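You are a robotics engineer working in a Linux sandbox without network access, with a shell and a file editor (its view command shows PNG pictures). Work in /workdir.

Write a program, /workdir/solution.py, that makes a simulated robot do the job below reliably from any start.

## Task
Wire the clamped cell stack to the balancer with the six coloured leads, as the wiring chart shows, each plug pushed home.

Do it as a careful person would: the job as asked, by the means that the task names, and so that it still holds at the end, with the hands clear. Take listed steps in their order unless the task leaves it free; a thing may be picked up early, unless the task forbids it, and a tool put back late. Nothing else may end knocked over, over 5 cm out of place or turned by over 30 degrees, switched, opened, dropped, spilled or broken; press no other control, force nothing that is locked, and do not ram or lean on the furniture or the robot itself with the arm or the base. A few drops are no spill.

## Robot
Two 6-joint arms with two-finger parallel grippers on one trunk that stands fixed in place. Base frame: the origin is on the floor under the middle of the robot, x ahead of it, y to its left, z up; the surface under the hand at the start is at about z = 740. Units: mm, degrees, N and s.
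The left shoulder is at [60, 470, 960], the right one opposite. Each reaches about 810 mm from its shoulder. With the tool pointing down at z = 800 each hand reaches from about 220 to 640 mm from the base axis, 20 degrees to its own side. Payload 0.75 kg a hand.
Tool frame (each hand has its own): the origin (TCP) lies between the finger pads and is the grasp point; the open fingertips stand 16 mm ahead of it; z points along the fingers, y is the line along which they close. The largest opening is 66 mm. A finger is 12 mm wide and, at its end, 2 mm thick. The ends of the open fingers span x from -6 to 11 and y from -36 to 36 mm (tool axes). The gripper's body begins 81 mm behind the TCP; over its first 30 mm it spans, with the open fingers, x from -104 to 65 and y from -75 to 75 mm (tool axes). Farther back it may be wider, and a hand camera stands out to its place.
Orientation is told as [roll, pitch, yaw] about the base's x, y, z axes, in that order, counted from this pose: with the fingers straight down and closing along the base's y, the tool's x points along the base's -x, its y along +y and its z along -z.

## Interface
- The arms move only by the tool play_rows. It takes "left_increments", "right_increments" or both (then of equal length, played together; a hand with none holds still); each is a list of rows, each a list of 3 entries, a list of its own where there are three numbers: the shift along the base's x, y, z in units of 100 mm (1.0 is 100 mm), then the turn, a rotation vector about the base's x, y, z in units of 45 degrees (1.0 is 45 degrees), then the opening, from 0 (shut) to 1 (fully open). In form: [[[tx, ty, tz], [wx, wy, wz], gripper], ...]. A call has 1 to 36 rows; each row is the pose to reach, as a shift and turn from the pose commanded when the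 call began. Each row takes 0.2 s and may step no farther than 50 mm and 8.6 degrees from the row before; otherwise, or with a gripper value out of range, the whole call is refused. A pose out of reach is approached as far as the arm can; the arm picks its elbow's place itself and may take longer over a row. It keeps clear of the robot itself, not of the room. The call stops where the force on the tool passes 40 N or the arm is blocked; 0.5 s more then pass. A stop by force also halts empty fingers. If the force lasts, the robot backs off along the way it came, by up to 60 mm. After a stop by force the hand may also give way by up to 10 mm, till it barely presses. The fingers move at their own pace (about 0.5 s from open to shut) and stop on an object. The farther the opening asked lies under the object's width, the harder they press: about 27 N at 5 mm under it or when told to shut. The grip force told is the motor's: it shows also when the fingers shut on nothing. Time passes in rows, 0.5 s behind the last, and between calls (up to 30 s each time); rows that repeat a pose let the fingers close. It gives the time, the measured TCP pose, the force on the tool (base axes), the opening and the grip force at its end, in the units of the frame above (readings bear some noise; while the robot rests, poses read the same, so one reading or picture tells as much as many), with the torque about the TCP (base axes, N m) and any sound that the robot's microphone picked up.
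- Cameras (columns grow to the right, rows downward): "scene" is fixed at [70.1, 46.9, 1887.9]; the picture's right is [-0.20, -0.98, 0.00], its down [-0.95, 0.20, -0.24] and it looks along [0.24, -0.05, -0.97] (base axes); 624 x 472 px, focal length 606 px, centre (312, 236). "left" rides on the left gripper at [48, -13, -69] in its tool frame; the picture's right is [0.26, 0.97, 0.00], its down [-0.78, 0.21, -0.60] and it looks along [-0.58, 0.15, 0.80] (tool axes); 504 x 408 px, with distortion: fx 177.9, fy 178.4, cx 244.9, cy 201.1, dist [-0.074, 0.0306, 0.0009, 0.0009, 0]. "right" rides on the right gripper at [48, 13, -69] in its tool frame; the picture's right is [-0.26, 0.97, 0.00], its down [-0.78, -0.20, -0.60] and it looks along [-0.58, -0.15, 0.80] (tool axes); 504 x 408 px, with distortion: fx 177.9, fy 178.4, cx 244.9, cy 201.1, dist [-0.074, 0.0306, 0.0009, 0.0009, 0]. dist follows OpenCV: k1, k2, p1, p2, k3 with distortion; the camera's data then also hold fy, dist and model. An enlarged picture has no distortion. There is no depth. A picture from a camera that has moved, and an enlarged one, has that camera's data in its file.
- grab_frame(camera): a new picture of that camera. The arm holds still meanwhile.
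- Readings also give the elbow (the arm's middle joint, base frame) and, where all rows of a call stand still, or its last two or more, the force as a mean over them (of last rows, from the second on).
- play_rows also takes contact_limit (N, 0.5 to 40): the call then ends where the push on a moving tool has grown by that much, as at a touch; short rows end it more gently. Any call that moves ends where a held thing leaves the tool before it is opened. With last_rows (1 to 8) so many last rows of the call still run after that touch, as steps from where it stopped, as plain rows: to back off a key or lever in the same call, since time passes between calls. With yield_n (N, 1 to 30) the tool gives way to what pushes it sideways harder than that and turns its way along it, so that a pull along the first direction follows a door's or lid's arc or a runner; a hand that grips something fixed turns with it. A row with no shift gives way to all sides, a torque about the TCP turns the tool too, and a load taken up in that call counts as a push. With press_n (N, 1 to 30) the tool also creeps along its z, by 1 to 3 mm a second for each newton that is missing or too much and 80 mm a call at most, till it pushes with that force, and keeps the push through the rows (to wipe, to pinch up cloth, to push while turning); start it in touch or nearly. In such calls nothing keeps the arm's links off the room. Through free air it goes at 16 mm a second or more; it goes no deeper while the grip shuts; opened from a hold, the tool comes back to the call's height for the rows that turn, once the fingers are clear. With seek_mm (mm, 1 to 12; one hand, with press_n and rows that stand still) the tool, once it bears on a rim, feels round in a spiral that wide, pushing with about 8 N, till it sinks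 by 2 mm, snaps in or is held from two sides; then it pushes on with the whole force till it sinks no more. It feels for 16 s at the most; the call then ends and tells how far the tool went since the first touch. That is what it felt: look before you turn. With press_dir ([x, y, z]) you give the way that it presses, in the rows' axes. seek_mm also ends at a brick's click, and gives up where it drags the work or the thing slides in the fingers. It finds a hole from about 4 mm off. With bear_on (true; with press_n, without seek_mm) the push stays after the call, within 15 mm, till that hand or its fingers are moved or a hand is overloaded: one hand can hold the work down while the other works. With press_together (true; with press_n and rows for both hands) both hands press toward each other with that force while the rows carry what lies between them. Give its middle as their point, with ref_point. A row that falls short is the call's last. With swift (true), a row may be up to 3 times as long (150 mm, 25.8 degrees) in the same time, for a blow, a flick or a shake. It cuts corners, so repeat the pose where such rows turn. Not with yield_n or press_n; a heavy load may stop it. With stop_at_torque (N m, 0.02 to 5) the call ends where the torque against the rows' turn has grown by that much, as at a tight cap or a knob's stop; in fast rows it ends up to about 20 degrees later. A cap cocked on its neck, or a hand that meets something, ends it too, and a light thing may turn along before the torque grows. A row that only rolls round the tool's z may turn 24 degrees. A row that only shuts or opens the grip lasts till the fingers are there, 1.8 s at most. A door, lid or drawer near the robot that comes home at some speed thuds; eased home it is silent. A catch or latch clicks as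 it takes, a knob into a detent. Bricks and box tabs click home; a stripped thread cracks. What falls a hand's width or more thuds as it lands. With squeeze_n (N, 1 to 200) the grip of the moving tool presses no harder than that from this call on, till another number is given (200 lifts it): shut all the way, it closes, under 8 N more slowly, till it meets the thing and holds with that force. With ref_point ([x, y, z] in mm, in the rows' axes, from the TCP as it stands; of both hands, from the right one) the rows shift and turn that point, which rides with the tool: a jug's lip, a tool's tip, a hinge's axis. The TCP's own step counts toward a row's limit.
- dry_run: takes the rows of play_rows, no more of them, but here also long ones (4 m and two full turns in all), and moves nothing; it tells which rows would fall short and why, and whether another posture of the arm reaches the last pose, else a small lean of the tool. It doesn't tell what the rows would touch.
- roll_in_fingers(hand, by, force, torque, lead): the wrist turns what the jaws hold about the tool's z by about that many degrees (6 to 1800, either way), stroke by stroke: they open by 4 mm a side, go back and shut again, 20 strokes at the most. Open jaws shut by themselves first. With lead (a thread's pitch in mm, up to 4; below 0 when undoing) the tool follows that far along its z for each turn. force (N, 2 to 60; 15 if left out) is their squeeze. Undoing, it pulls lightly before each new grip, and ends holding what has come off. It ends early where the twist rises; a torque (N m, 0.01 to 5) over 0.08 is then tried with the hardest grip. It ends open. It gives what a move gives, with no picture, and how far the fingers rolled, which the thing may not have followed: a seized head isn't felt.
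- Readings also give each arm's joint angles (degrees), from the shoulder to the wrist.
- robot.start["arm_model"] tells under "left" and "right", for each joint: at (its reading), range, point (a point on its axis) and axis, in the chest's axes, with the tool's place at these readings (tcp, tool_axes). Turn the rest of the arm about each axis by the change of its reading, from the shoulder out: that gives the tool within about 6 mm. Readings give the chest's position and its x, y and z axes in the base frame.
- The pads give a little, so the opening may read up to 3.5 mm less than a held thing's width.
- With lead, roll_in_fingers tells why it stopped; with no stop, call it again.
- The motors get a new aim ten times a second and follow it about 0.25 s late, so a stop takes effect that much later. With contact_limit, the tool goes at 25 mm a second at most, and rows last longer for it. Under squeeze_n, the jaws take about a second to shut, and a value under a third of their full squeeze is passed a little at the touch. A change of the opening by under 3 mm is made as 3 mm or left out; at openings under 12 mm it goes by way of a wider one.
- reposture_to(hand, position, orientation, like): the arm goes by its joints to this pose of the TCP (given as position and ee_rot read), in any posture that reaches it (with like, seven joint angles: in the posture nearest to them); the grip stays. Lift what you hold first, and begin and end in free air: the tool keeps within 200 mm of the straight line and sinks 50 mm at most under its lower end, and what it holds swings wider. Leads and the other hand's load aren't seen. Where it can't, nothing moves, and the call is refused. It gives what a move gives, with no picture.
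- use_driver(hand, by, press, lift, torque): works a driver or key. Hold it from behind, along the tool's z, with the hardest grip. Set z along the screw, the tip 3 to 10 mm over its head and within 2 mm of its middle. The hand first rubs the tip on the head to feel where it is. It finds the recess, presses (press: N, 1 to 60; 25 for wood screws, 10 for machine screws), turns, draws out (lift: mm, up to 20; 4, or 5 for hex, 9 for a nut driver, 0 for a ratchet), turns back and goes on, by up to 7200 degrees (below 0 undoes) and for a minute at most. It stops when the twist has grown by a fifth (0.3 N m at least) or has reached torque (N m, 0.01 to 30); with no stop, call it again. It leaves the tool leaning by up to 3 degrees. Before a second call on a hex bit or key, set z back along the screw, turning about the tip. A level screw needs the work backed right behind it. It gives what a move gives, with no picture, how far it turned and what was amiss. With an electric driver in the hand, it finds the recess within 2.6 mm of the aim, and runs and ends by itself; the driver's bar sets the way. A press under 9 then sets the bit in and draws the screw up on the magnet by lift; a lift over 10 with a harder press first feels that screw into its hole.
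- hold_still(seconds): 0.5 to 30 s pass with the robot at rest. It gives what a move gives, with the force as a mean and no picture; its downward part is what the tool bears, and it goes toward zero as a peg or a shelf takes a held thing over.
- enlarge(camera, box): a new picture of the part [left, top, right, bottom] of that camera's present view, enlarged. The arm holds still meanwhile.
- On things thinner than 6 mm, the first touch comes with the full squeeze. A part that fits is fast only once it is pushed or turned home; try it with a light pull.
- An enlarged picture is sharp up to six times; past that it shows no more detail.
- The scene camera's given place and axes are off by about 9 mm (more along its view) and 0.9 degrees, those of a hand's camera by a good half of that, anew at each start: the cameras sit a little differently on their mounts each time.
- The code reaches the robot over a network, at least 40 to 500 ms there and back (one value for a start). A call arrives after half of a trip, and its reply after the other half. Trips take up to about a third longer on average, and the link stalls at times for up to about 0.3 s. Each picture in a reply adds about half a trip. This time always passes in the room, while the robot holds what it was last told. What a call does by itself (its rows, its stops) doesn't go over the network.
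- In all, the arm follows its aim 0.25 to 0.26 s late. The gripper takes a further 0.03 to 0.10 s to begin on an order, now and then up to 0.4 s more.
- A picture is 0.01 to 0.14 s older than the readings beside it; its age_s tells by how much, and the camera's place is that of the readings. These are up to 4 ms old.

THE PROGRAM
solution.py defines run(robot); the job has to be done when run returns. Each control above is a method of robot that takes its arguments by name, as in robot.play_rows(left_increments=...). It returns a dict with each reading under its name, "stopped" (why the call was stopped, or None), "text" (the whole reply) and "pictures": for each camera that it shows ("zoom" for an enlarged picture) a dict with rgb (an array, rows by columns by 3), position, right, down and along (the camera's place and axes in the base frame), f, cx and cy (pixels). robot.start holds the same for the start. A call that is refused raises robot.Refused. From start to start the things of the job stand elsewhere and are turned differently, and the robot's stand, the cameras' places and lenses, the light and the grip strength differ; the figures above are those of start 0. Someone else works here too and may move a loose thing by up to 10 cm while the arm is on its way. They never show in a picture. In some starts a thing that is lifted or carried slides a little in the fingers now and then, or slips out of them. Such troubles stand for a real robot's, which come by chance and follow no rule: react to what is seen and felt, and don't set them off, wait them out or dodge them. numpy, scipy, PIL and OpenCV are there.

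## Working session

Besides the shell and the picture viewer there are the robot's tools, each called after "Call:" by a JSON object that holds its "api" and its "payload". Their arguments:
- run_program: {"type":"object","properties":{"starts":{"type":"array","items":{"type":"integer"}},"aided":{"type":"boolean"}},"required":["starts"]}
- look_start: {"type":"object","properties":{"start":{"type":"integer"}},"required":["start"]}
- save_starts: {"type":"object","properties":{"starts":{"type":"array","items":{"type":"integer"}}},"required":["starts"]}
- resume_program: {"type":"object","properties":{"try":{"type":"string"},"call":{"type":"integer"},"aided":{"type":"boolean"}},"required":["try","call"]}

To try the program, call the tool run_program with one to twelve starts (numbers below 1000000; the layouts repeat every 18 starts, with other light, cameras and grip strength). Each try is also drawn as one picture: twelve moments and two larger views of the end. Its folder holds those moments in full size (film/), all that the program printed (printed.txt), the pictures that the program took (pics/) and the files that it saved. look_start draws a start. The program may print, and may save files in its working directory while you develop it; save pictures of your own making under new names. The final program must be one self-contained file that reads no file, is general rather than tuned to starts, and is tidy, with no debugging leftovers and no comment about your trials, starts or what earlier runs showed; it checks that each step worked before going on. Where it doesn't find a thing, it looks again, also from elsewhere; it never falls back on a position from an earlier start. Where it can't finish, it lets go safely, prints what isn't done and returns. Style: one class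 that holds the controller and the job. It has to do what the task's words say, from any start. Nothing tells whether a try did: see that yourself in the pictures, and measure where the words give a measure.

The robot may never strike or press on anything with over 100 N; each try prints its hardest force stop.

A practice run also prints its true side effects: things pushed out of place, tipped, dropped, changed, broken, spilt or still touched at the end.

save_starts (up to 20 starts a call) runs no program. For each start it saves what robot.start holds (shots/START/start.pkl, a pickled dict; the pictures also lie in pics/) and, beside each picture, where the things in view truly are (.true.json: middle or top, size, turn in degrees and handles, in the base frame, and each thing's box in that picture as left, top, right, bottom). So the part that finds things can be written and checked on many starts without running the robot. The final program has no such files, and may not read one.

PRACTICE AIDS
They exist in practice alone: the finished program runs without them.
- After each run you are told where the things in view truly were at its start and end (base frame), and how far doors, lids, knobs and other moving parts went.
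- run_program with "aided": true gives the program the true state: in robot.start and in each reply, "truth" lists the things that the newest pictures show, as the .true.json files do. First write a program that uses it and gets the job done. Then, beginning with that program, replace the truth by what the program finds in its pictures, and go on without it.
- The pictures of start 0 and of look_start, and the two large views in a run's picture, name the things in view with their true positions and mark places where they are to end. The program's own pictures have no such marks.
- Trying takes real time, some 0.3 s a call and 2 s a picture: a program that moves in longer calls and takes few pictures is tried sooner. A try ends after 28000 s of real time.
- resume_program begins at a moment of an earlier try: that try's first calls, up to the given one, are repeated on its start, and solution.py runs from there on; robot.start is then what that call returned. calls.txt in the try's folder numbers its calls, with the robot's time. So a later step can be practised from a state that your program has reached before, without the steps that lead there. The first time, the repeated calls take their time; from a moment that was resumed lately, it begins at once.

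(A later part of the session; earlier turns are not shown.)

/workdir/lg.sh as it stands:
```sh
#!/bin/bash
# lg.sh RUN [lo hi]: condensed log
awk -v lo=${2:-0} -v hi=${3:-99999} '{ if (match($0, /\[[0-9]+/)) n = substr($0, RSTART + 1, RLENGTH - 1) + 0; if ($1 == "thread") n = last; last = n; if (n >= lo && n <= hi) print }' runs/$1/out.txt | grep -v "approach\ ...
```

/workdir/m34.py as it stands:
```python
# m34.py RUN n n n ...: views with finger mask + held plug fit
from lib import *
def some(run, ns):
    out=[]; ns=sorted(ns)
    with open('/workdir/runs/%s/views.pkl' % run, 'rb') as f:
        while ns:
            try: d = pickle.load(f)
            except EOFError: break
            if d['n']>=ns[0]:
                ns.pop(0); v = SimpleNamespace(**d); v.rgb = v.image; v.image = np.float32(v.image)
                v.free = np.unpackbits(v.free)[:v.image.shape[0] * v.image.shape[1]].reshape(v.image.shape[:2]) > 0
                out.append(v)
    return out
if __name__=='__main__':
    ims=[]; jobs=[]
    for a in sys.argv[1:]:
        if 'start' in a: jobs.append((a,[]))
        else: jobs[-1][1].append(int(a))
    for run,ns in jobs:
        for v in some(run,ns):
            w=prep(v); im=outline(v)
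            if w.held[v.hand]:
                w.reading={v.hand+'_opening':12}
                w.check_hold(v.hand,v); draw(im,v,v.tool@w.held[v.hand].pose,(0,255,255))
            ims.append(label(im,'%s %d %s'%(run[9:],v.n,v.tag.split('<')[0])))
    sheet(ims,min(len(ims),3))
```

```bash
cd /workdir; W=170 ./lg.sh 040_start114 340 460; sed -n 1,200p runs/040_start114/out.txt | grep -n "\[35[0-9]\|\[36[0-9]\|\[37[0-9]\|\[41[0-9]\|\[45" | cut -c1-200; cat m25.py; cat lib.py | head -60
```

```text
    [351] hanging110 [18. 20. 10.] tilt 25
    [353] hanging50 [-6. -1.  1.] tilt 34
    [360] hanging110 [ 9. 11. 15.] tilt 32
    [363] hanging50 [ 1. -0. -0.] tilt 34
    [370] hanging110 [13. 12. 13.] tilt 34
    [377] hanging110 [12. 17. 12.] tilt 37
[344-377] catch['left'] -> False 
[378-379] hoist['right'] -> True 
[385-389] back_out['right'] -> None z 253 tool_z [-0.01 -0.   -1.  ]
[377-390] lay_down['right'] -> None 
[390-394] refind['black'] -> True 
[394-397] aim[] -> * c12 right op28 lean44 st0 at [ -63. -394. -115.] az-177 lit10
[397-405] close_on['right'] -> False op 28.0 miss [  3.2   4.4 -63.9]
[405-409] aim[] -> * c17 right op28 lean44 st0 at [  12. -380. -114.] az-9 lit26
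[409-417] close_on['right'] -> True op 11.8 miss [0.6 0.8 1.4]
[419-420] hoist['right'] -> True 
[390-420] fetch['black'] -> True 
    [428] hanging110 None
    [435] hanging110 None
    [442] hanging110 None
    [449] hanging110 None
[421-449] catch['left'] -> False 
[450-451] hoist['right'] -> True 
[453-455] back_out['right'] -> None z 681 tool_z [ 0.77 -0.63  0.12]
   [456] heard: thud
[449-456] lay_down['right'] -> None 
   [457] heard: thud, thud
[456-495] refind['black'] -> False 
[456-495] fetch['black'] -> False 
127:    [351] hanging110 [18. 20. 10.] tilt 25
128:    [353] hanging50 [-6. -1.  1.] tilt 34
129:    [360] hanging110 [ 9. 11. 15.] tilt 32
130:    [363] hanging50 [ 1. -0. -0.] tilt 34
131:    [370] hanging110 [13. 12. 13.] tilt 34
132:    [377] hanging110 [12. 17. 12.] tilt 37
134:[378-379] hoist['right'] -> True 
136:[377-390] lay_down['right'] -> None 
142:[410-416] approach['right'] -> True err [ 0.8 -1.1 -0.7]
144:[418-419] check_hold['right'] -> True lean50.4 corner[ -6.4   0.1 -10.1] yaw-1.5 roll0.2 op11.8
145:[419-420] hoist['right'] -> True 
154:[450-451] hoist['right'] -> True 
155:[453-455] back_out['right'] -> None z 681 tool_z [ 0.77 -0.63  0.12]
156:   [456] heard: thud
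158:   [457] heard: thud, thud
159:[456-495] refind['black'] -> False 
160:[456-495] fetch['black'] -> False 
# m25.py RUN items...: ov pictures (oN) and views (N)
from m34 import *
ims=[]; jobs=[]
for a in sys.argv[1:]:
    if 'start' in a: jobs.append((a,[]))
    else: jobs[-1][1].append(a)
for run,items in jobs:
    ns=sorted(int(a) for a in items if a[0]!='o'); V=dict(zip(ns,some(run,ns)))
    for a in items:
        if a[0]=='o':
            fs=sorted(glob.glob('runs/%s/ov_*'%run)); f=([f for f in fs if int(f.split('ov_')[1][:4])>=int(a[1:])]+fs[-1:])[0]
            ims.append(label(cv2.resize(cv2.imread(f)[...,::-1],(504,408),interpolation=cv2.INTER_AREA),run[9:]+' '+f.split('/')[-1]))
        elif int(a) in V:
            v=V[int(a)]; ims.append(label(v.rgb.copy(),'%s %d %s'%(run[9:],v.n,v.tag.split('<')[0])))
sheet(ims,min(len(ims),4 if len(ims)!=6 else 3),scale=.85)
import pickle, sys, glob
src = ''.join(open(f).read() for f in sorted(glob.glob('/workdir/src/[a-h]_*.py')))
exec(src)
np.set_printoptions(precision=2, suppress=True, linewidth=220)
def views(run):
    out = []
    with open('/workdir/runs/%s/views.pkl' % run, 'rb') as f:
        while True:
            try: d = pickle.load(f)
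            except EOFError: break
            v = SimpleNamespace(**d); v.rgb = v.image; v.image = np.float32(v.image)
            v.free = np.unpackbits(v.free)[:v.image.shape[0] * v.image.shape[1]].reshape(v.image.shape[:2]) > 0
            out.append(v)
    return out
def wirer(v):
    w = Wirer.__new__(Wirer); vars(w).update(pickle.loads(v.state)); return w
def sheet(ims, cols, path='/workdir/tmp/a.png', scale=1.0):
    ims = [np.uint8(np.clip(i, 0, 255)) for i in ims]; ims = [np.dstack([i] * 3) if i.ndim == 2 else i for i in ims]
    if scale != 1: ims = [cv2.resize(i, None, fx=scale, fy=scale, interpolation=cv2.INTER_AREA) for i in ims]
    h = max(i.shape[0] for i in ims); w = max(i.shape[1] for i in ims)
    S = np.zeros((h * ((len(ims) + cols - 1) // cols), w * cols, 3), np.uint8)
    for k, i in enumerate(ims): S[k // cols * h:k // cols * h + i.shape[0], k % cols * w:k % cols * w + i.shape[1]] = i
    cv2.imwrite(path, S[..., ::-1])
def label(im, t):
    im = np.ascontiguousarray(np.uint8(np.clip(im, 0, 255))); cv2.putText(im, str(t), (4, 16), 0, .55, (255, 0, 255), 2); return im
def outline(v):
    im = v.rgb.copy(); e = v.free ^ ndimage.binary_erosion(v.free, border_value=1); im[e] = (255, 0, 255); return im
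def greys(V, w):
    G = {}
    for h in SIDE:
        R = []
        for v in V:
            if v.hand == h and 'calibrate' in v.tag and np.linalg.norm(v.target - w.panel['stack'][:3, 3]) < 40:
                w.place_camera(v); gx, gy = np.mgrid[-40:40:4, -60:60:4]; px = project(v, apply(w.panel['stack'], np.stack([gx, gy, 0 * gx], -1)))
                R.append(np.median(sample(v.image, px)[visible(v, px)], 0))
        G[h] = np.median(R, 0)
    return G
def draw(im, v, pose, col=(255, 0, 255)):
    pts = plug_outline(v, pose)[0]
    for p in project(v, apply(pose, pts)): cv2.circle(im, tuple(np.int32(np.round(p * 8))), 6, col, -1, cv2.LINE_AA, 3)

def calls(run):
    out = {}
    with open('/workdir/runs/%s/calls.pkl' % run, 'rb') as f:
        while True:
            try: n, k, kw, r = pickle.load(f)
            except EOFError: break
            out[n] = (k, kw, r)
    return out
def prep(v):
    w = wirer(v); tint_maps(v, w.grey[v.hand]); return w
```

```bash
cd /workdir; python3 m25.py 040_start114 351 353 360 363 370 377 418 419 428 435 442 449; cat m34.py; cat src/c_plug.py
```

```text
# m34.py RUN n n n ...: views with finger mask + held plug fit
from lib import *
def some(run, ns):
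    out=[]; ns=sorted(ns)
    with open('/workdir/runs/%s/views.pkl' % run, 'rb') as f:
        while ns:
            try: d = pickle.load(f)
            except EOFError: break
            if d['n']>=ns[0]:
                ns.pop(0); v = SimpleNamespace(**d); v.rgb = v.image; v.image = np.float32(v.image)
                v.free = np.unpackbits(v.free)[:v.image.shape[0] * v.image.shape[1]].reshape(v.image.shape[:2]) > 0
                out.append(v)
    return out
if __name__=='__main__':
    ims=[]; jobs=[]
    for a in sys.argv[1:]:
        if 'start' in a: jobs.append((a,[]))
        else: jobs[-1][1].append(int(a))
    for run,ns in jobs:
        for v in some(run,ns):
            w=prep(v); im=outline(v)
            if w.held[v.hand]:
                w.reading={v.hand+'_opening':12}
                w.check_hold(v.hand,v); draw(im,v,v.tool@w.held[v.hand].pose,(0,255,255))
            ims.append(label(im,'%s %d %s'%(run[9:],v.n,v.tag.split('<')[0])))
    sheet(ims,min(len(ims),3))
def tint_maps(view, grey):
    """Adds to a view its brightness and, for each tint, how surely a pixel has it."""
    view.smooth = cv2.GaussianBlur(view.image, (0, 0), 0.7)
    logs = np.log(view.smooth / np.float32(grey) + 0.04)
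    view.light = logs[..., 1]
    chroma = logs[..., ::2] - logs[..., 1:2]
    distances = []
    for tint, least, most in TINTS.values():
        tint = np.float32(tint)
        share = np.clip(chroma @ tint / (tint @ tint), least, most)
        distances.append(((chroma - share[..., None] * tint) ** 2).sum(2))
    likely = np.exp((np.min(distances, 0) - distances) / (2 * 0.06 ** 2))
    view.tint = dict(zip(TINTS, np.float32(likely / likely.sum(0))))
    bright = np.clip((view.light + 0.3) / 0.2, 0, 1)
    view.tint['white'] = view.tint['neutral'] * bright
    view.tint['black'] = view.tint['neutral'] * (1 - bright) + view.tint['mat'] * np.clip((-1 - view.light) / 0.3, 0, 1)
    view.tint['dark'] = (view.tint['neutral'] + view.tint['mat']) * np.clip((-0.55 - view.light) / 0.25, 0, 1)


def plug_parts():
    """Corner points of the plug's convex parts: pin, body and strain relief."""
    circle = np.array([heading(a) for a in range(0, 360, 15)])
    pin, relief = (np.vstack([r * circle + z * Z for r, z in rings])
                   for rings in (((1.95, PLUG_FACE), (1.95, 30), (1, PLUG_TIP)), ((4.5, -PLUG_FACE), (2.8, PLUG_TAIL))))
    ball = np.array([unit(v) for v in itertools.product(range(-3, 4), repeat=3) if 3 in np.abs(v)])
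    core = np.array([PLUG_HALF, PLUG_HALF, PLUG_FACE]) - PLUG_BEVEL
    return pin, PLUG_BEVEL * ball + np.where(ball < 0, -1, 1) * core, relief


PLUG_PARTS = plug_parts()


def plug_outline(view, pose):
    """Points of the plug's outline in its own frame, their outward normals in the picture, and which are the pin's."""
    hulls = []
    for part in PLUG_PARTS:
        pixels = np.float32(project(view, apply(pose, part)))
        order = cv2.convexHull(pixels, returnPoints=False)[:, 0]
        hulls.append((part[order], pixels[order]))
    scale = view.focal / apart(pose, view.camera)
    points, normals, on_pin = [], [], []
    for k, (corners, pixels) in enumerate(hulls):
        corners, pixels = np.vstack([corners, corners[:1]]), np.vstack([pixels, pixels[:1]])
        length = np.r_[0, np.cumsum(np.linalg.norm(np.diff(pixels, axis=0), axis=1))]
        for mark in np.arange(0, length[-1], scale * (0.6 if k == 0 else 0.9)):
            i = np.searchsorted(length, mark, 'right') - 1
            share = (mark - length[i]) / (length[i + 1] - length[i])
            point, pixel = (a[i] + share * (a[i + 1] - a[i]) for a in (corners, pixels))
            covered = any(cv2.pointPolygonTest(other, (float(pixel[0]), float(pixel[1])), True) > -0.7 * scale
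                          for j, (_, other) in enumerate(hulls) if j != k)
            if not covered and point[2] > PLUG_TAIL + 0.5:
                edge = unit(pixels[i + 1] - pixels[i])
                points.append(point)
                normals.append((edge[1], -edge[0]))
                on_pin.append(k == 0)
    return np.array(points), np.array(normals), np.array(on_pin), scale


def edge_evidence(view, colour, inner, outer, on_pin):
    """How well pairs of pixels, just inside and outside the outline, fit a plug of that colour."""
    own = view.tint['neutral' if colour in ('black', 'white') else colour]
    inside, outside = (np.where(on_pin, sample(view.tint['brass'], p), sample(own, p)) for p in (inner, outer))
    rise = np.clip((sample(view.light, outer) - sample(view.light, inner)) / 0.4, -1, 1)
    evidence = inside * (1 - outside * (1 - 0.45 * np.abs(rise)))
    if colour == 'black':
        evidence = np.where(on_pin, evidence, np.maximum(0.4 * evidence, rise * sample(view.tint['dark'], inner)))
    return evidence * visible(view, outer)


def search_plug(view, colour, guess, spread, trials):
    """How well, and by which move of about that spread, the guessed plug's outline can be put on the picture."""
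    points, normals, on_pin, scale = plug_outline(view, guess)
    points, normals, on_pin = points[::2], normals[::2], on_pin[::2]
    random, best = np.random.default_rng(0), np.zeros(6)
    for width, gap in ((1.2, 1.8), (0.5, 1.3), (0.2, 0.9)):
        moves = np.vstack([best, best + random.normal(size=(trials, 6)) * spread * width])
        moved = points @ Rotation.from_rotvec(moves[:, :3], degrees=True).as_matrix().transpose(0, 2, 1)
        pixels = project(view, apply(guess, moved + moves[:, None, 3:]))
        step = normals * np.where(on_pin, min(gap, 1.3), gap)[:, None] * scale
        score = edge_evidence(view, colour, pixels - step, pixels + step, on_pin).mean(1)
        score -= 0.002 * ((moves / spread) ** 2).sum(1)
        best = moves[np.argmax(score)]
    return score.max(), best


def plug_edges(view, colour, pose, span, sharp):
    """Where the plug's edges lie within span of its outline at that pose: by their colours, or sharply by the slope."""
    points, normals, on_pin, scale = plug_outline(view, pose)
    offsets = np.linspace(-1, 1, 33)[:, None] * max(span, 1.3 / scale)
    pixels = project(view, apply(pose, points))
    lines, step = pixels + offsets[..., None] * scale * normals, normals * max(0.5 * scale, 1.1)
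    evidence = edge_evidence(view, colour, lines - step, lines + step, on_pin)
    belief = evidence.max(0)
    weights = belief * (belief > 0.2) / max(0.4, 0.8 / scale)
    if sharp:
        evidence = np.linalg.norm(sample(view.smooth, lines + 0.6 * normals) - sample(view.smooth, lines - 0.6 * normals), axis=2)
        weights = np.clip(evidence.max(0) / 12, 0, 1) * (belief > 0.1) / max(0.09, 0.4 / scale)
    crest = np.maximum(evidence - 0.7 * evidence.max(0), 1e-9) * np.exp(-0.5 * (offsets / offsets[-1]) ** 2)
    edges = pixels + ((crest * offsets).sum(0) / crest.sum(0) * scale)[:, None] * normals
    shown = visible(view, pixels)
    seen = [(belief[part & shown] > 0.3).sum() / max((part & shown).sum(), 0.3 * part.sum(), 1) for part in (~on_pin, on_pin)]
    return points, edges, normals * (weights / scale)[:, None], seen


def fit_plug(view, colour, guess, spread, reach=1.0, trials=600):
    """Fits the plug's outline to a view.

    spread is the expected error of the guess (three turns, three shifts, in the plug's frame); the search goes
    reach times as far. Gives the pose, the shares of the body's and the pin's outline that were seen, and the
    share of the edges that it matches closely.
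    """
    spread = np.array(spread, float)
    best = search_plug(view, colour, guess, spread * reach, trials)[1]
    for span, sharp in ((2.0, False), (1.2, False), (0.8, False), (0.7, True), (0.5, True), (0.4, True), (0.4, True)):
        points, edges, gauges, (body, pin) = plug_edges(view, colour, guess @ nudge(best), span, sharp)

        def residual(v):
            errors = ((project(view, apply(guess @ nudge(v), points)) - edges) * gauges).sum(1)
            return np.r_[np.sign(errors) * np.sqrt(np.log1p(errors ** 2)), v / spread]
        best = least_squares(residual, best, x_scale=spread, max_nfev=8).x
    used = gauges.any(1)
    match = np.exp(-residual(best)[:-6][used] ** 2).sum() / max(used.sum(), 1)
    return SimpleNamespace(pose=guess @ nudge(best), body=body, pin=pin, match=match)


def plug_templates(angle):
    """Top-view filters (1 mm a pixel) for a plug's own colour and for its brass pin."""
    x, y = np.mgrid[-35:36, -35:36]
    along, across = x * heading(angle)[0] + y * heading(angle)[1], np.abs(y * heading(angle)[0] - x * heading(angle)[1])

    def zone(first, last, near, far):
        inside = (along > first) & (along < last) & (across >= near) & (across < far)
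        return np.float32(inside / inside.sum())
    body = (0.8 * zone(-14, 14, 0, 5) + 0.2 * zone(-27, -17, 0, 2.5) - 0.4 * zone(-14, 14, 10, 13)
            - 0.5 * zone(21, 31, 0, 7) - 0.3 * zone(-30, -22, 7.5, 11))
    return body, zone(19, 30, 0, 2) - zone(19, 30, 4, 7)


def spot_plugs(view, colour, plane, size):
    """Likely poses of plugs of a colour that lie in the x-y plane of a pose, within size of its origin."""
    x, y = np.mgrid[-size:size + 1, -size:size + 1]
    places = np.stack([x, y, 0 * x], -1)
    pixels = project(view, apply(plane, places))
    own, brass = (sample(view.tint[name], pixels) * np.float32(visible(view, pixels)) for name in (colour, 'brass'))
    seeds = (cv2.blur(own, (9, 9)) > 0.75) & ndimage.maximum_filter(cv2.blur(brass, (3, 3)) > 0.5, 61)
    angles, poses = np.arange(0, 360, 10), []
    templates = [plug_templates(angle) for angle in angles] if seeds.any() else []
    for extent in ndimage.find_objects(ndimage.label(ndimage.maximum_filter(seeds, 15))[0]):
        window = tuple(slice(max(part.start - 30, 0), part.stop + 30) for part in extent)
        scores = np.array([cv2.filter2D(own[window], -1, body, borderType=cv2.BORDER_CONSTANT)
                           + 0.6 * np.minimum(cv2.filter2D(brass[window], -1, pin, borderType=cv2.BORDER_CONSTANT), 0.6)
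                           for body, pin in templates])
        score = scores.max(0) * seeds[window]
        while score.max() > 0.7:
            i, j = np.unravel_index(score.argmax(), score.shape)
            poses.append((score.max(), frame(heading(angles[scores[:, i, j].argmax()]), Z, places[window][i, j])))
            score[segment_distance(places[window], *apply(poses[-1][1], [-22 * Z, 16 * Z])) < 10] = 0
    return [plane @ pose for _, pose in sorted(poses, key=lambda item: -item[0])[:5]]


def drop_background(view, background):
    """Takes out of a view's tints all that an earlier view from the same place showed as well."""
    pixels = np.dstack(np.indices(view.light.shape)[::-1])
    rays = np.dstack([(pixels - view.centre) / view.focal, np.ones(view.light.shape)])
    before, near = sample(background.smooth, project(background, apply(view.camera, 400 * rays))), np.ones((3, 3), np.uint8)
    change = np.maximum(view.smooth - cv2.dilate(before, near), cv2.erode(before, near) - view.smooth).max(2)
    new = cv2.dilate(cv2.morphologyEx(np.uint8(change > 9), cv2.MORPH_OPEN, near), near, iterations=3)
    view.tint = {name: tint * new for name, tint in view.tint.items()}


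def find_hanging_plug(view, colour, guess, size):
    """Pose of the plug that a view shows hanging within size of the guess, however it is tilted; or None."""
    eye, spread, guesses = view.camera[:3, 3], np.array([4, 12, 15, 9, 1.5, 2.5]), [guess]
    for flat in spot_plugs(view, colour, frame(eye - guess[:3, 3], Z, guess[:3, 3]), size):
        guesses += [rigid(flat[:3, :3], eye + scale * (flat[:3, 3] - eye)) @ spin(1, pitch)
                    for pitch, scale in itertools.product((0, -25, 25, -50, 50), (0.87, 1, 1.15))]
    rough = [(*search_plug(view, colour, pose, spread, 300), pose) for pose in guesses if pose[2, 2] < 0]
    fits = [fit_plug(view, colour, pose @ nudge(move), 2 * spread, 0.3)
            for _, move, pose in sorted(rough, key=lambda item: -item[0])[:6]]
    fits = [fit for fit in fits if fit.body > 0.6 and fit.pin > 0.5 and fit.match > 0.4 and fit.pose[2, 2] < -0.2]
    return max(fits, key=lambda fit: fit.match * (2 * fit.body + fit.pin)).pose if fits else None


def silhouette(view, solids, margin):
    """Mask of the pixels that these convex solids cover, widened by a margin in pixels."""
    covered = np.zeros(view.image.shape[:2], np.uint8)
    for corners in solids:
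        pixels = np.clip(project(view, corners), -2e4, 2e4)
        cv2.fillConvexPoly(covered, cv2.convexHull(np.round(pixels).astype(np.int32)), 1)
    return cv2.distanceTransform(1 - covered, cv2.DIST_L2, 3) <= margin
```

View /workdir/tmp/a.png

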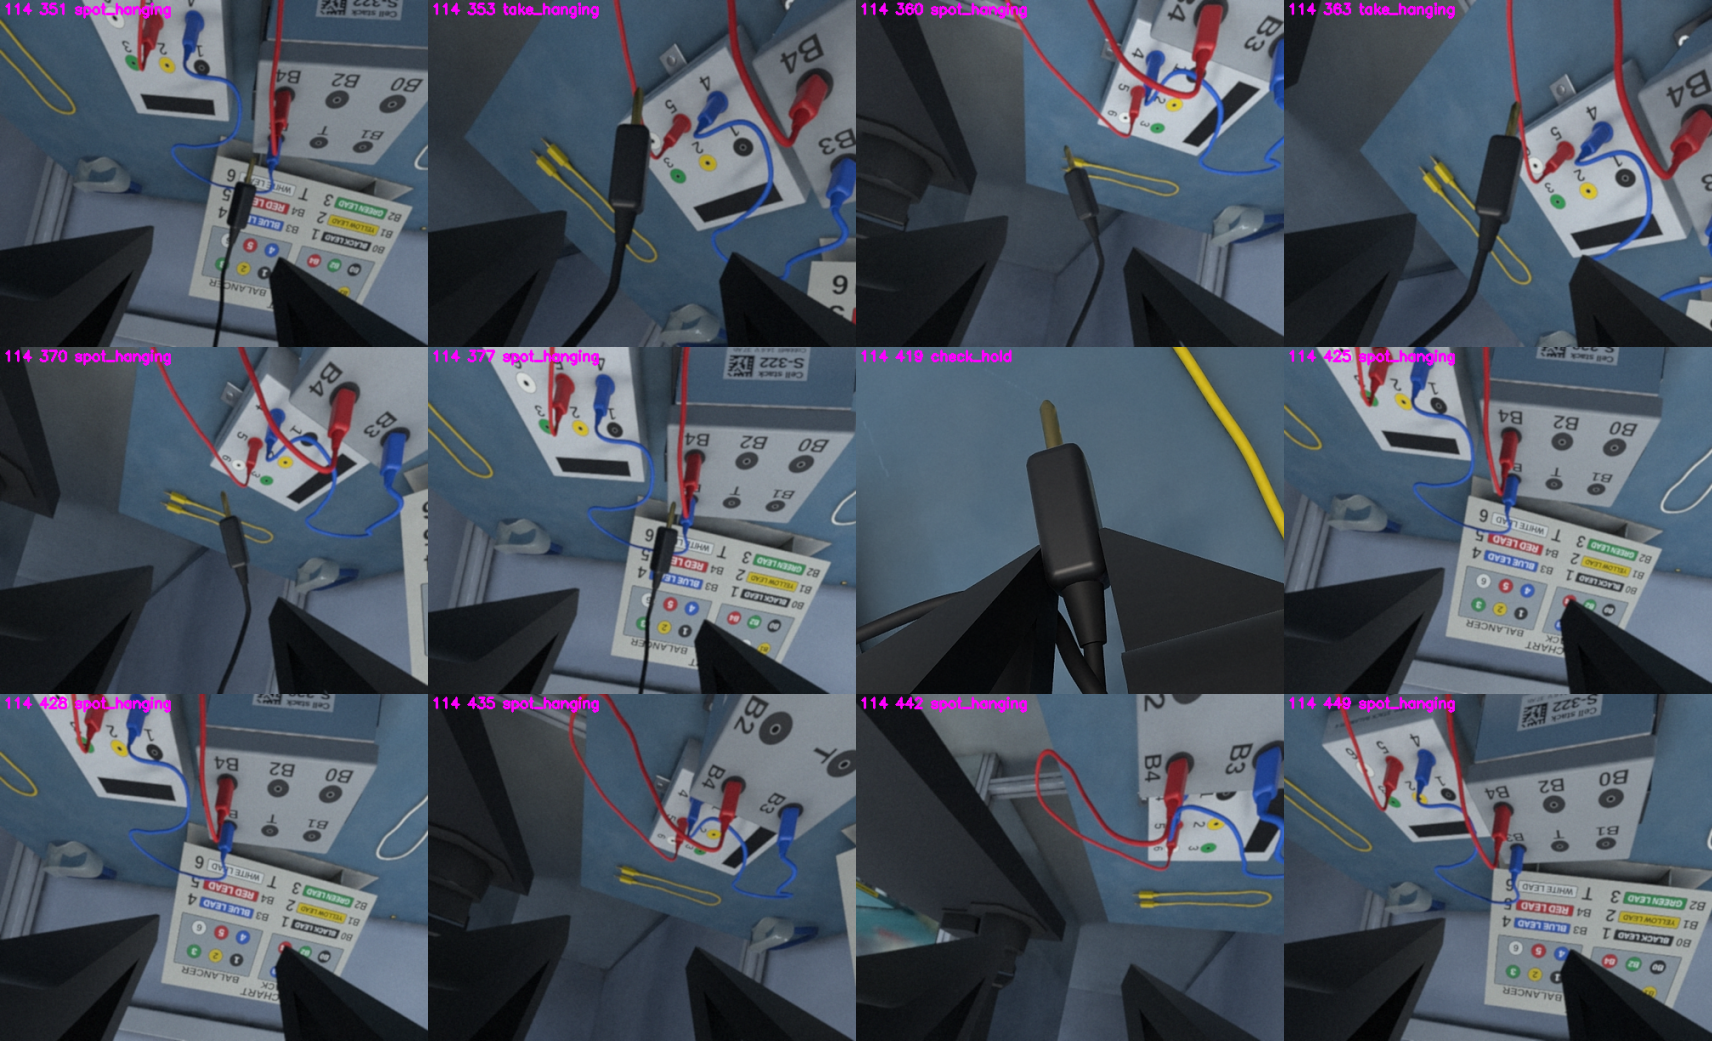

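```bash
cd /workdir; cat m35.py; python3 m35.py 040_start114 396 422 right; python3 m35.py 040_start114 448 458 right
```

```text
from lib import *
run,lo,hi,h=sys.argv[1],int(sys.argv[2]),int(sys.argv[3]),sys.argv[4]
with open('/workdir/runs/%s/calls.pkl' % run, 'rb') as f:
    while True:
        n,k,kw,r=pickle.load(f)
        if n>hi: break
        if n>=lo and k!='enlarge':
            rows=kw.get(h+'_increments')
            print(n,k,{a:b for a,b in kw.items() if 'incr' not in a},rows and (len(rows),(np.array(rows[-1][0])*100).round(1),(np.array(rows[-1][1])*45).round(1)),'t',r['time_s'],r[h+'_position'],r[h+'_ee_rot'],'F',r[h+'_force'],r[h+'_opening'], r['stopped'] or '')
            if len(sys.argv)>5: print('     ',[l for l in r['text'].split('\n') if not l.startswith(('left_','right_','time','chest'))])
396 play_rows {} (1, array([8.4, 2.8, 2.9]), array([ 0.2, -1.1,  0.1])) t 711.9 [472.7, -407.4, 802.7] [1.6, 46.0, 2.8] F [-15.3, -2.7, 2.8] 28.0 
398 play_rows {} (2, array([-9.3, -0.2, -6.2]), array([-0. ,  0.1,  0.5])) t 713.6 [464.3, -407.4, 790.5] [1.4, 46.6, 2.6] F [14.0, 1.8, -3.5] 28.0 
399 play_rows {} (3, array([-17.2,  -0.8, -11.5]), array([-0.1,  1.3,  0. ])) t 714.9 [445.6, -407.6, 778.8] [0.9, 47.9, 2.7] F [13.7, 1.6, -6.6] 28.0 
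400 play_rows {} (2, array([-6.9, -0.4, -8.2]), array([-0. , -0.2,  0. ])) t 715.9 [438.2, -408.4, 771.4] [0.8, 47.9, 2.6] F [13.6, 0.1, -5.7] 28.0 
401 play_rows {} (1, array([-4.4,  0.3, -5.8]), array([ 0.1, -0.3, -0.1])) t 716.8 [434.5, -408.4, 766.3] [0.9, 47.7, 2.6] F [13.0, 1.4, -6.2] 28.0 
402 play_rows {} (1, array([-4.2,  0.2, -4.4]), array([ 0.1, -0. , -0.1])) t 717.6 [429.8, -408.5, 762.3] [1.0, 47.6, 2.7] F [11.3, 1.6, -5.7] 28.0 
403 play_rows {} (2, array([0., 0., 0.]), array([0., 0., 0.])) t 718.8 [429.9, -407.4, 762.5] [1.3, 47.4, 2.7] F [12.1, 1.0, 0.1] 16.0 
404 play_rows {} (2, array([0., 0., 0.]), array([0., 0., 0.])) t 720.9 [430.0, -407.4, 762.6] [1.3, 47.4, 2.7] F [2.1, 0.4, 0.0] 28.0 
405 play_rows {} (4, array([41.6,  1.9, 43.2]), array([0., 0., 0.])) t 722.4 [472.1, -402.8, 810.3] [2.0, 46.9, 4.0] F [-15.0, -1.7, 3.2] 28.0 
406 play_rows {} (24, array([-20.6,   0.3,  75. ]), array([-16.5, -14.5, 146.6])) t 728.3 [454.2, -400.9, 884.5] [-18.8, 52.8, 136.1] F [6.2, 4.0, -3.5] 28.0 
407 play_rows {} (5, array([ -0.4,  11.3, -80.5]), array([-8.8, 14.8, 19.4])) t 730.0 [448.8, -392.2, 806.1] [2.2, 43.2, 171.3] F [-6.1, -0.8, 2.8] 28.0 
408 play_rows {} (1, array([ 2.1,  0.6, -1.7]), array([-0. , -2.1, -0. ])) t 730.8 [454.7, -393.5, 805.8] [1.4, 45.6, 170.1] F [-0.8, -1.3, 4.0] 28.0 
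410 play_rows {} (2, array([ 4.5, -0.2, -9.2]), array([-0.2,  0.2,  0.5])) t 732.2 [455.3, -391.6, 794.5] [2.3, 45.1, 171.9] F [-5.7, -0.7, 5.4] 28.0 
411 play_rows {} (4, array([ 20.4,  -4.4, -15.2]), array([-0.4, -1.2, -0.2])) t 733.7 [475.6, -394.6, 780.0] [2.9, 46.0, 172.2] F [-5.3, -0.9, 4.4] 28.0 
412 play_rows {} (2, array([ 8.4, -2.7, -9.1]), array([-0.3,  0.1, -0.3])) t 734.7 [484.8, -396.9, 770.7] [2.8, 46.0, 172.2] F [-4.3, -0.1, 5.2] 28.0 
413 play_rows {} (1, array([ 4.1, -1.3, -4.8]), array([-0.1,  0.1, -0.1])) t 735.6 [487.5, -397.7, 766.6] [2.9, 46.0, 171.6] F [-6.1, -1.8, 6.0] 28.0 
414 play_rows {} (1, array([ 4.7, -1. , -4.3]), array([-0.1, -0.1, -0.1])) t 736.4 [493.6, -399.2, 763.5] [3.0, 46.1, 171.7] F [-6.2, -1.7, 5.6] 28.0 
415 play_rows {} (1, array([-1.2,  0.3, -1.2]), array([0.1, 0.5, 0. ])) t 737.3 [494.0, -399.1, 762.9] [3.0, 46.2, 171.8] F [-3.0, 0.2, 5.5] 28.0 
416 play_rows {} (1, array([-1.1,  0.2, -1.2]), array([ 0.1,  0.5, -0. ])) t 738.1 [493.0, -399.9, 761.6] [2.9, 45.8, 171.3] F [-5.2, -1.2, 5.4] 28.0 
417 play_rows {} (2, array([0., 0., 0.]), array([0., 0., 0.])) t 739.3 [493.5, -400.0, 761.8] [2.7, 45.7, 171.2] F [-5.4, -1.4, 4.4] 11.8 
418 play_rows {} (6, array([ 0.,  0., 70.]), array([0., 0., 0.])) t 741.2 [494.4, -399.2, 823.4] [3.3, 44.8, 171.8] F [4.8, 1.3, -5.7] 11.8 
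420 play_rows {} (24, array([-84.2, -29.1, 580.8]), array([ 79.5, -71.5, -49.6])) t 747.1 [416.8, -428.5, 1407.5] [-93.8, -8.3, 57.2] F [-3.8, -4.2, -6.9] 11.8 
421 play_rows {} (18, array([ 23. , 348.4,  51.6]), array([ -0.5, -17.6,  52.2])) t 751.9 [444.4, -75.3, 1455.3] [-110.2, -9.9, 112.5] F [-6.5, -11.0, -8.7] 11.8 
422 play_rows {} (4, array([-13.2, -13.5,  58.8]), array([10.2, -6.3,  0.5])) t 753.6 [431.9, -86.4, 1516.3] [-120.4, -16.6, 115.6] F [-2.6, -5.2, -2.5] 11.8 
448 hold_still {'seconds': 2} None t 799.6 [447.4, -52.5, 1424.2] [-108.7, -9.0, 113.1] F [4.1, 6.7, 3.0] 11.8 
450 play_rows {} None t 803.5 [447.3, -52.9, 1424.5] [-108.7, -9.0, 113.1] F [3.6, 6.4, 2.2] 11.8 
451 play_rows {} (18, array([  91.1, -423.7,  -20.7]), array([  2.5,  14.6, -61.1])) t 807.9 [537.8, -486.7, 1410.6] [-95.1, -9.3, 49.7] F [-8.9, -2.9, -10.5] 11.8 
452 play_rows {} (2, array([0., 0., 0.]), array([0., 0., 0.])) t 810.5 [537.4, -487.5, 1410.2] [-94.9, -9.4, 49.4] F [-0.5, 0.5, -2.9] 28.0 
453 play_rows {} (6, array([-46.4,  37.5,  -6.5]), array([0., 0., 0.])) t 812.3 [496.0, -449.2, 1405.3] [-95.1, -8.6, 49.4] F [9.0, 3.6, 8.1] 28.0 
454 play_rows {'press_n': 4, 'press_dir': [0, 0, 1]} (2, array([0., 0., 0.]), array([0., 0., 0.])) t 813.4 [494.3, -450.3, 1408.4] [-95.2, -8.7, 49.2] F [-4.5, -3.6, -8.2] 28.0 
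455 play_rows {'press_n': 4, 'press_dir': [0, 0, 1]} (2, array([0., 0., 0.]), array([0., 0., 0.])) t 814.4 [490.6, -451.8, 1416.6] [-95.5, -9.2, 49.1] F [-6.8, -4.7, -9.3] 28.0 
456 play_rows {} (16, array([-207.2,    8.6, -386.3]), array([ 85. ,  48.2, -31. ])) t 818.3 [278.2, -442.5, 1039.1] [-0.5, 1.8, -0.4] F [0.1, 1.4, 3.3] 27.8 
457 play_rows {} (12, array([197.4, 357.6, -60.7]), array([ 11.2,   3. , -29. ])) t 821.4 [477.4, -90.8, 965.0] [7.9, 8.4, -29.8] F [-14.8, -13.2, -4.1] 0.0 
```

View /workdir/runs/040_start114/film.png

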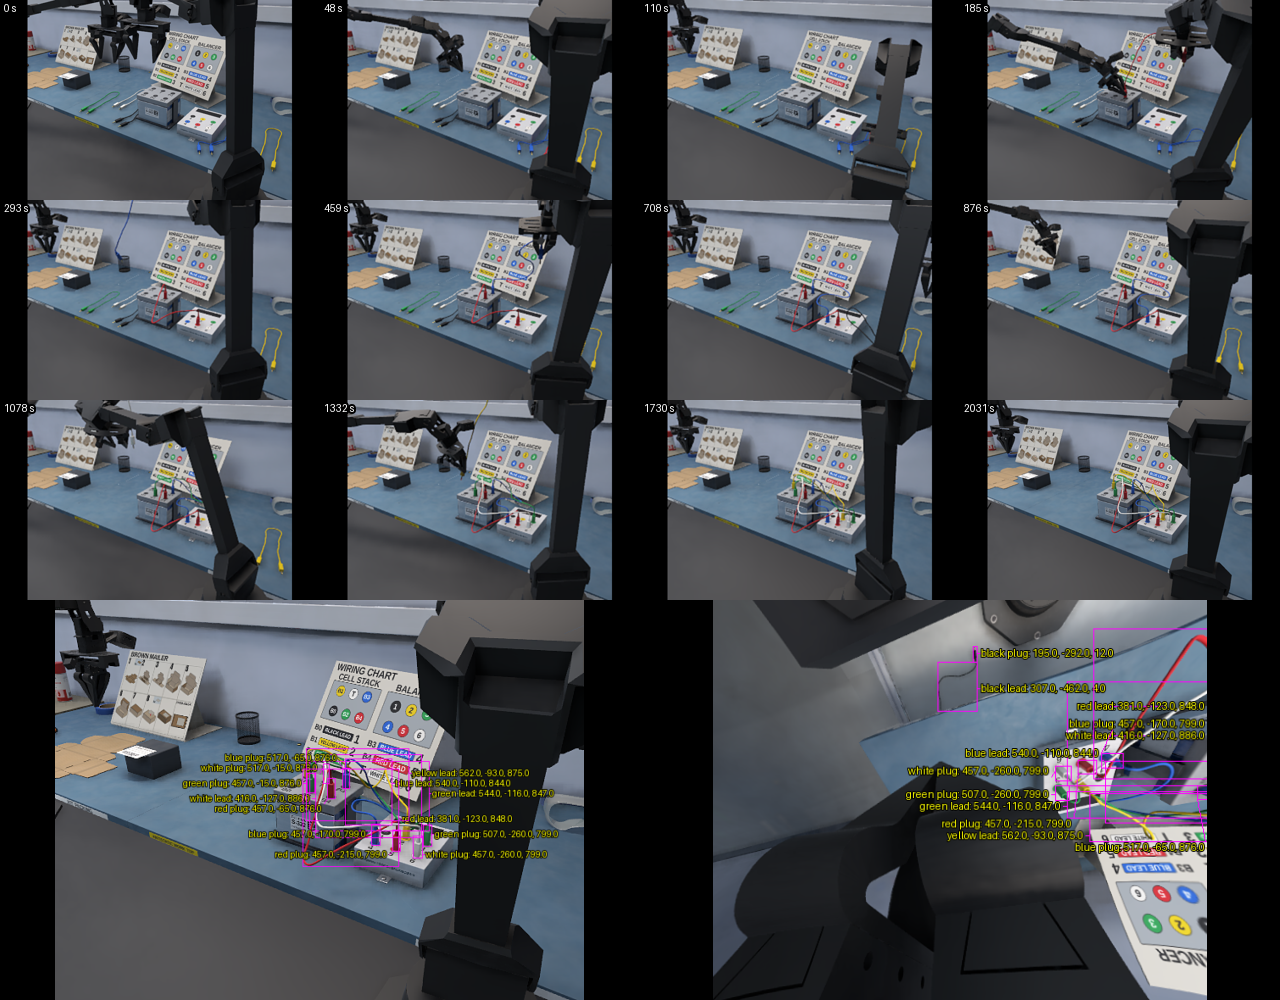

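```bash
cd /workdir; W=160 ./lg.sh 040_start116 0 3000 | grep -v "heard: snap\|rock\[\|face_cable\|hoist\[" | head -330
```

```text
[72-75] aim[] -> * c10 right op28 lean44 st0 at [-113. -435. -115.] az-174 lit18
[75-81] close_on['right'] -> True op 12.1 miss [ 0.3 -0.2  0.9]
[72-85] fetch['red'] -> True 
    [93] hanging110 [28. 16. -6.] tilt 1
    [96] hanging50 [-4. -1.  2.] tilt 2
[96-102] close_on['left'] -> True op 12.1 miss [-2.6 -0.   0.8]
[86-104] catch['left'] -> True 
[109-122] thread B4 True az75 q[ 41.  39.  78.  59.  51. -96.] tip [ -1.1  -2.4 -10.8] tilt [ 0.6 -0.1] lean39.7 corner[-13.1   0.7  -2.
[122-125] press_home['left'] -> None True z -17.8
[125-127] stays_home['left', 'B4'] -> True gap -0.1
[129-131] back_out['left'] -> None z 278 tool_z [ 0.17 -0.17 -0.97]
[109-132] connect['left'] -> True 
[132-151] thread 5 True az-45 q[  23.   46.   81.   46.   80. -132.] tip [-1.3  0.6 -9.4] tilt [-0.4  1.4] lean42.2 corner[-3.1 -0.2  0.6] 
[151-154] press_home['right'] -> None True z -16.9
[154-156] stays_home['right', '5'] -> True gap None
[158-161] back_out['right'] -> None z 261 tool_z [ 0.01  0.   -1.  ]
[132-162] connect['right'] -> True 
[72-162] wire['red'] -> None 
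DONE red 163 t 298.6 ['B4', '5']
[163-166] aim[] -> * c12 right op28 lean44 st0 at [-139. -343. -117.] az-179 lit35
[166-173] close_on['right'] -> True op 12.0 miss [-0.1  0.1  0.9]
[163-177] fetch['blue'] -> True 
    [185] hanging110 [ 26.  12. -10.] tilt 3
    [187] hanging50 [-4. -2.  2.] tilt 1
[187-193] close_on['left'] -> True op 12.0 miss [-1.3 -1.1 -0.3]
[178-195] catch['left'] -> True 
[200-214] thread B3 True az90 q[ 39.  41.  74.  59.  44. -88.] tip [ -0.9  -2.5 -10.1] tilt [ 0.8 -0.7] lean39.4 corner[-9.8  0.2 -2.1] 
[214-217] press_home['left'] -> None True z -18.0
[217-219] stays_home['left', 'B3'] -> True gap -0.2
[221-223] back_out['left'] -> None z 278 tool_z [ 0.3  -0.28 -0.91]
[200-224] connect['left'] -> True 
[224-239] thread 4 True az180 q[ 61.  32. 108. -73.  41. 120.] tip [  1.5  -1.1 -11. ] tilt [ 1.4 -0.4] lean45.4 corner[-5.7 -0.4  1.2] 
[239-244] press_home['right'] -> None False z -20.7
[244-245] draw_out['right', '4'] -> True 
[224-247] connect['right'] -> False 
[249-255] close_on['left'] -> True op 12.1 miss [-1.2 -0.2  0.2]
[247-255] regrip['left', 'B3'] -> True 
   [256] heard: pop
[255-257] draw_out['left', 'B3'] -> True 
[247-258] unplug['left', 'B3'] -> True 
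[258-264] change_over['right'] -> None 
    [273] hanging110 [  6. -13.   9.] tilt 43
    [276] hanging50 [ 9. -2.  4.] tilt 34
    [278] hanging50 [ 2.  1. -2.] tilt 46
    [281] hanging50 [ 0.  1. -1.] tilt 46
[281-289] close_on['right'] -> True op 11.9 miss [-0.2  0.4  3. ]
[266-291] catch['right'] -> True 
[304-305] sweep['left'] -> True 
[295-322] thread B3 False az90 q[ 38.  40.  71.  46.  49. -77.] tip [-1.4 -1.7 -3.3] tilt [  1.2 -32.3] lean80.7 corner[-7.9  0.3  2.6] 
[322-323] draw_out['left', 'B3'] -> True 
[295-325] connect['left'] -> False 
[325-331] change_over['left'] -> None 
    [340] hanging110 [22. -6. -8.] tilt 27
    [342] hanging50 [-3.  1.  1.] tilt 27
[342-350] close_on['left'] -> False op 45.0 miss [  5.2   2.1 -40.6]
    [351] hanging50 [-1. -2.  2.] tilt 25
    [353] hanging50 [-0. -1.  1.] tilt 25
[353-363] close_on['left'] -> False op 45.3 miss [  7.7  -0.9 -39.6]
    [364] hanging50 [-0. -0.  1.] tilt 26
    [367] hanging50 [-1. -1.  0.] tilt 26
[367-375] close_on['left'] -> True op 12.1 miss [0.4 0.  4. ]
[333-377] catch['left'] -> True 
[391-392] sweep['left'] -> True 
[382-402] thread B3 True az180 q[ 65.  48.  67. -70.  57. 101.] tip [ 0.2 -2.1 -9.6] tilt [0.1 0.1] lean29.6 corner[-13.1   0.2   0.
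[402-405] press_home['left'] -> None True z -17.1
[405-407] stays_home['left', 'B3'] -> True gap None
[409-411] back_out['left'] -> None z 265 tool_z [ 0.21 -0.26 -0.94]
[382-412] connect['left'] -> True 
[422-423] sweep['right'] -> True 
[412-429] thread 4 False az180 q[ 65.  36. 110. -93.  55. 141.] tip [-2.1 -2.2  4.5] tilt [-2.3  0.3] lean24.5 corner[-15.5  -0.3  -2.
[429-430] draw_out['right', '4'] -> True 
[412-432] connect['right'] -> False 
[434-448] close_on['left'] -> False op 22.0 miss [ -7.4  24.4 -80.2]
[448-456] back_out['left'] -> None z 213 tool_z [ 0.74  0.09 -0.67]
   [460] STOP  3 (left hand): FORCE at 40 N 
[458-462] close_on['left'] -> False op 28.1 miss [ -11.8   -3.9 -104.6]
[462-464] back_out['left'] -> None z 278 tool_z [ 0.19 -0.29 -0.94]
[432-464] regrip['left', 'B3'] -> False 
[432-464] unplug['left', 'B3'] -> False 
[472-476] back_out['right'] -> None z 256 tool_z [ 0.   -0.01 -1.  ]
[464-477] lay_down['right'] -> None 
[163-477] wire['blue'] -> None 
DONE blue 478 t 924.9 ['B3']
[478-482] aim[] -> * c50 left op28 lean0 st3 at [-101.  127. -117.] az159 lit10
[482-491] close_on['left'] -> True op 12.1 miss [0.3 3.  1.1]
[478-495] fetch['black'] -> True 
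    [503] hanging110 [ 20. -13.   5.] tilt 30
    [506] hanging50 [-8.  1.  6.] tilt 30
[506-512] close_on['right'] -> True op 12.0 miss [0.4 0.4 0. ]
[496-514] catch['right'] -> True 
[519-524] change_over['left'] -> None 
    [533] hanging110 [31. 32. 13.] tilt 23
    [535] hanging50 None
    [542] hanging110 [20. 26.  9.] tilt 26
    [545] hanging50 [ 0.  1. -1.] tilt 26
[545-551] close_on['left'] -> True op 12.0 miss [1.5 2.3 4.6]
[526-553] catch['left'] -> True 
[558-572] thread B0 True az60 q[  30.   39.   79.   53.   75. -116.] tip [ -1.9  -1.7 -10.3] tilt [-0.6 -2.6] lean41.5 corner[-15.1  -0.6   2.
[572-575] press_home['left'] -> None True z -18.5
[575-577] stays_home['left', 'B0'] -> True gap -0.3
[579-581] back_out['left'] -> None z 277 tool_z [ 0.04 -0.01 -1.  ]
[558-582] connect['left'] -> True 
[582-597] thread 1 True az-60 q[  26.   48.   73.   49.   71. -118.] tip [ -1.6   2.6 -10.4] tilt [1.  0.2] lean43.6 corner[-8.4  0.3 -1.7] 
[597-600] press_home['right'] -> None True z -18.1
[600-602] stays_home['right', '1'] -> True gap -1.2
[604-607] back_out['right'] -> None z 263 tool_z [ 0.01  0.01 -1.  ]
[582-608] connect['right'] -> True 
[478-608] wire['black'] -> None 
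DONE black 609 t 1197.3 ['B0', '1']
[609-612] aim[] -> * c11 left op28 lean44 st0 at [ -43.  347. -119.] az-170 lit13
[612-619] close_on['left'] -> True op 12.1 miss [-0.1 -0.5  0.3]
[609-623] fetch['green'] -> True 
    [631] hanging110 [ 26. -16.  -7.] tilt 3
    [633] hanging50 [-8.  2.  4.] tilt 1
[633-640] close_on['right'] -> True op 12.0 miss [-0.7  0.3  0.7]
[624-642] catch['right'] -> True 
[647-663] thread B2 True az-165 q[ 68.  39.  76. -53.  68. 104.] tip [ 0.9 -1.  -8.4] tilt [2.8 0.3] lean44.5 corner[-5.5  0.1  1.8] 
[663-666] press_home['left'] -> None True z -16.8
[666-668] stays_home['left', 'B2'] -> True gap None
[670-676] back_out['left'] -> None z 259 tool_z [-0.14 -0.09 -0.99]
[647-677] connect['left'] -> True 
[677-692] thread 3 True az-60 q[  14.   46.   82.   51.   79. -130.] tip [-1.   1.1 -8.4] tilt [-0.1  2.4] lean39.5 corner[-6.2 -0.3 -1.1] 
[692-695] press_home['right'] -> None True z -16.9
[695-697] stays_home['right', '3'] -> True gap None
[699-702] back_out['right'] -> None z 258 tool_z [ 0.01 -0.   -1.  ]
[677-703] connect['right'] -> True 
[609-703] wire['green'] -> None 
DONE green 704 t 1392.2 ['B2', '3']
[704-707] aim[] -> * c12 left op28 lean44 st0 at [ -46.  243. -117.] az-164 lit14
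[707-713] close_on['left'] -> True op 12.0 miss [ 0.4 -0.1  0.1]
[704-716] fetch['white'] -> True 
    [724] hanging110 [ -5. -12.   2.] tilt 13
    [727] hanging50 None
    [734] hanging110 [12. -5. -7.] tilt 3
    [737] hanging50 [-1. -3.  1.] tilt 3
[737-743] close_on['right'] -> True op 12.1 miss [ 0.6 -0.   1.5]
[717-745] catch['right'] -> True 
[749-766] thread T True az75 q[ 33.  42.  69.  51.  62. -94.] tip [ -1.1  -1.2 -11.1] tilt [-0.5 -1.8] lean45.7 corner[-4.2  0.5  0.8] 
[766-769] press_home['left'] -> None True z -16.9
[769-771] stays_home['left', 'T'] -> True gap None
[773-775] back_out['left'] -> None z 281 tool_z [ 0.19 -0.14 -0.97]
[749-776] connect['left'] -> True 
[776-791] thread 6 True az-75 q[  15.   34.  106.   60.   61. -133.] tip [ -0.5   0.6 -10. ] tilt [-0.4  2.6] lean42.8 corner[-4.8 -0.2  3.1] 
[791-794] press_home['right'] -> None True z -18.1
[794-796] stays_home['right', '6'] -> True gap None
[798-802] back_out['right'] -> None z 256 tool_z [-0.   -0.01 -1.  ]
[776-803] connect['right'] -> True 
[704-803] wire['white'] -> None 
DONE white 804 t 1593.6 ['T', '6']
[804-807] aim[] -> * c18 right op28 lean44 st0 at [ -30. -514. -116.] az-180 lit20
[807-813] close_on['right'] -> True op 12.1 miss [0.3 0.5 0.1]
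[804-817] fetch['yellow'] -> True 
    [825] hanging110 [18. 15. -8.] tilt 1
    [827] hanging50 [ 1. -0. -1.] tilt 2
[827-833] close_on['left'] -> True op 12.0 miss [-0.2 -0.9  1.1]
[818-835] catch['left'] -> True 
[840-846] change_over['right'] -> None 
    [855] hanging110 [  0. -14.  -3.] tilt 27
    [858] hanging50 [-2. -3.  1.] tilt 29
    [860] hanging50 [ 0. -0.  1.] tilt 30
[860-867] close_on['right'] -> True op 12.0 miss [-0.6 -0.8  0.7]
[848-869] catch['right'] -> True 
[873-887] thread B1 True az75 q[  27.   38.   79.   58.   64. -106.] tip [ -1.4  -1.2 -10.7] tilt [ 0.  -1.6] lean40.2 corner[-9.6  0.1 -1.1] 
[887-890] press_home['left'] -> None True z -17.7
[890-892] stays_home['left', 'B1'] -> True gap -0.2
[894-896] back_out['left'] -> None z 277 tool_z [ 0.2  -0.13 -0.97]
[873-897] connect['left'] -> True 
[897-919] thread 2 True az-30 q[  23.   62.   48.   40.  101. -130.] tip [-1.4  1.  -9.8] tilt [0.7 1.6] lean40.3 corner[-12.   -0.3  -2.
[919-922] press_home['right'] -> None True z -17.8
[922-924] stays_home['right', '2'] -> True gap None
[926-929] back_out['right'] -> None z 265 tool_z [ 0.01  0.   -1.  ]
[897-930] connect['right'] -> True 
[804-930] wire['yellow'] -> None 
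DONE yellow 931 t 1853.9 ['B1', '2']
[931-941] inspect['left'] -> * {'B4': None, 'B3': -0.0, 'B0': 0.1, 'B2': -0.0, 'T': 0.0, 'B1': 0.1}
   [947] STOP  5 (left hand): the held thing left the tool; the commanded pose is now the measured one
[944-949] close_on['left'] -> False op 22.6 miss [  6.7  -7.8 -52.9]
[949-951] back_out['left'] -> None z 295 tool_z [ 0.18 -0.17 -0.97]
[953-961] close_on['left'] -> True op 13.4 miss [ 0.1 -2.4  4. ]
[941-961] regrip['left', 'B4'] -> True 
[961-965] press_home['left'] -> None False z -17.9
[967-969] back_out['left'] -> None z 278 tool_z [ 0.17 -0.17 -0.97]
[931-970] mend['left'] -> False 
[970-980] inspect['right'] -> * {'5': -0.1, '1': 0.2, '3': -0.5, '6': None, '2': None}
[983-989] close_on['right'] -> True op 12.1 miss [-0.3  0.2  0. ]
[980-989] regrip['right', '6'] -> True 
[989-993] press_home['right'] -> None False z -20.8
[995-999] back_out['right'] -> None z 256 tool_z [ 0. -0. -1.]
[1003-1010] close_on['right'] -> True op 12.1 miss [-0.  -0.4  0.6]
[1000-1010] regrip['right', '2'] -> True 
[1010-1014] press_home['right'] -> None False z -17.2
[1016-1019] back_out['right'] -> None z 260 tool_z [ 0.01  0.   -1.  ]
[970-1020] mend['right'] -> False 
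[1020-1020] wire['red'] -> None 
[1022-1033] close_on['left'] -> False op 21.0 miss [  2.2  10.2 -38.4]
[1033-1035] back_out['left'] -> None z 268 tool_z [ 0.21 -0.28 -0.94]
[1037-1045] close_on['left'] -> True op 16.8 miss [-0.5 -0.9  0.9]
[1020-1045] regrip['left', 'B3'] -> True 
   [1046] heard: pop
[1045-1047] draw_out['left', 'B3'] -> True 
[1020-1048] unplug['left', 'B3'] -> True 
[1048-1048] change_over['right'] -> None 
   [1049] STOP  3 (left hand): FORCE at 40 N 
[1050-1050] catch['right'] -> False 
   [1051] STOP  5 (left hand): FORCE at 40 N 
   [1053] STOP  7 (left hand): FORCE at 40 N 
[1061-1066] back_out['left'] -> None z 271 tool_z [ 0.47  0.35 -0.81]
[1050-1067] lay_down['left'] -> None 
[1067-1106] refind['blue'] -> True 
[1106-1109] aim[] -> * c38 left op28 lean44 st3 at [ -64.  333. -116.] az158 lit19
[1109-1117] close_on['left'] -> False op 28.1 miss [  3.1   3.6 -63.9]
[1117-1122] aim[] -> * c59 left op28 lean25 st-3 at [ -63.  333. -115.] az156 lit15
[1122-1130] close_on['left'] -> False op 28.1 miss [  2.6   1.9 -46.5]
[1130-1142] aim[] -> None None
[1142-1146] aim[] -> * c74 left op28 lean0 st-11 at [ -61.  335. -116.] az155 lit11
[1146-1154] close_on['left'] -> False op 28.1 miss [  7.2   0.5 -50.5]
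[1154-1157] aim[] -> None None
[1067-1157] fetch['blue'] -> False 
[1020-1158] wire['blue'] -> None 
DONE blue 1159 t 2327.7 []
[1159-1159] wire['black'] -> None 
[1159-1159] wire['green'] -> None 
[1159-1159] wire['white'] -> None 
[1159-1159] wire['yellow'] -> None 
[1159-1169] inspect['left'] -> * {'B4': None, 'B0': 0.6, 'B2': 0.5, 'T': 2.1, 'B1': 0.4}
```

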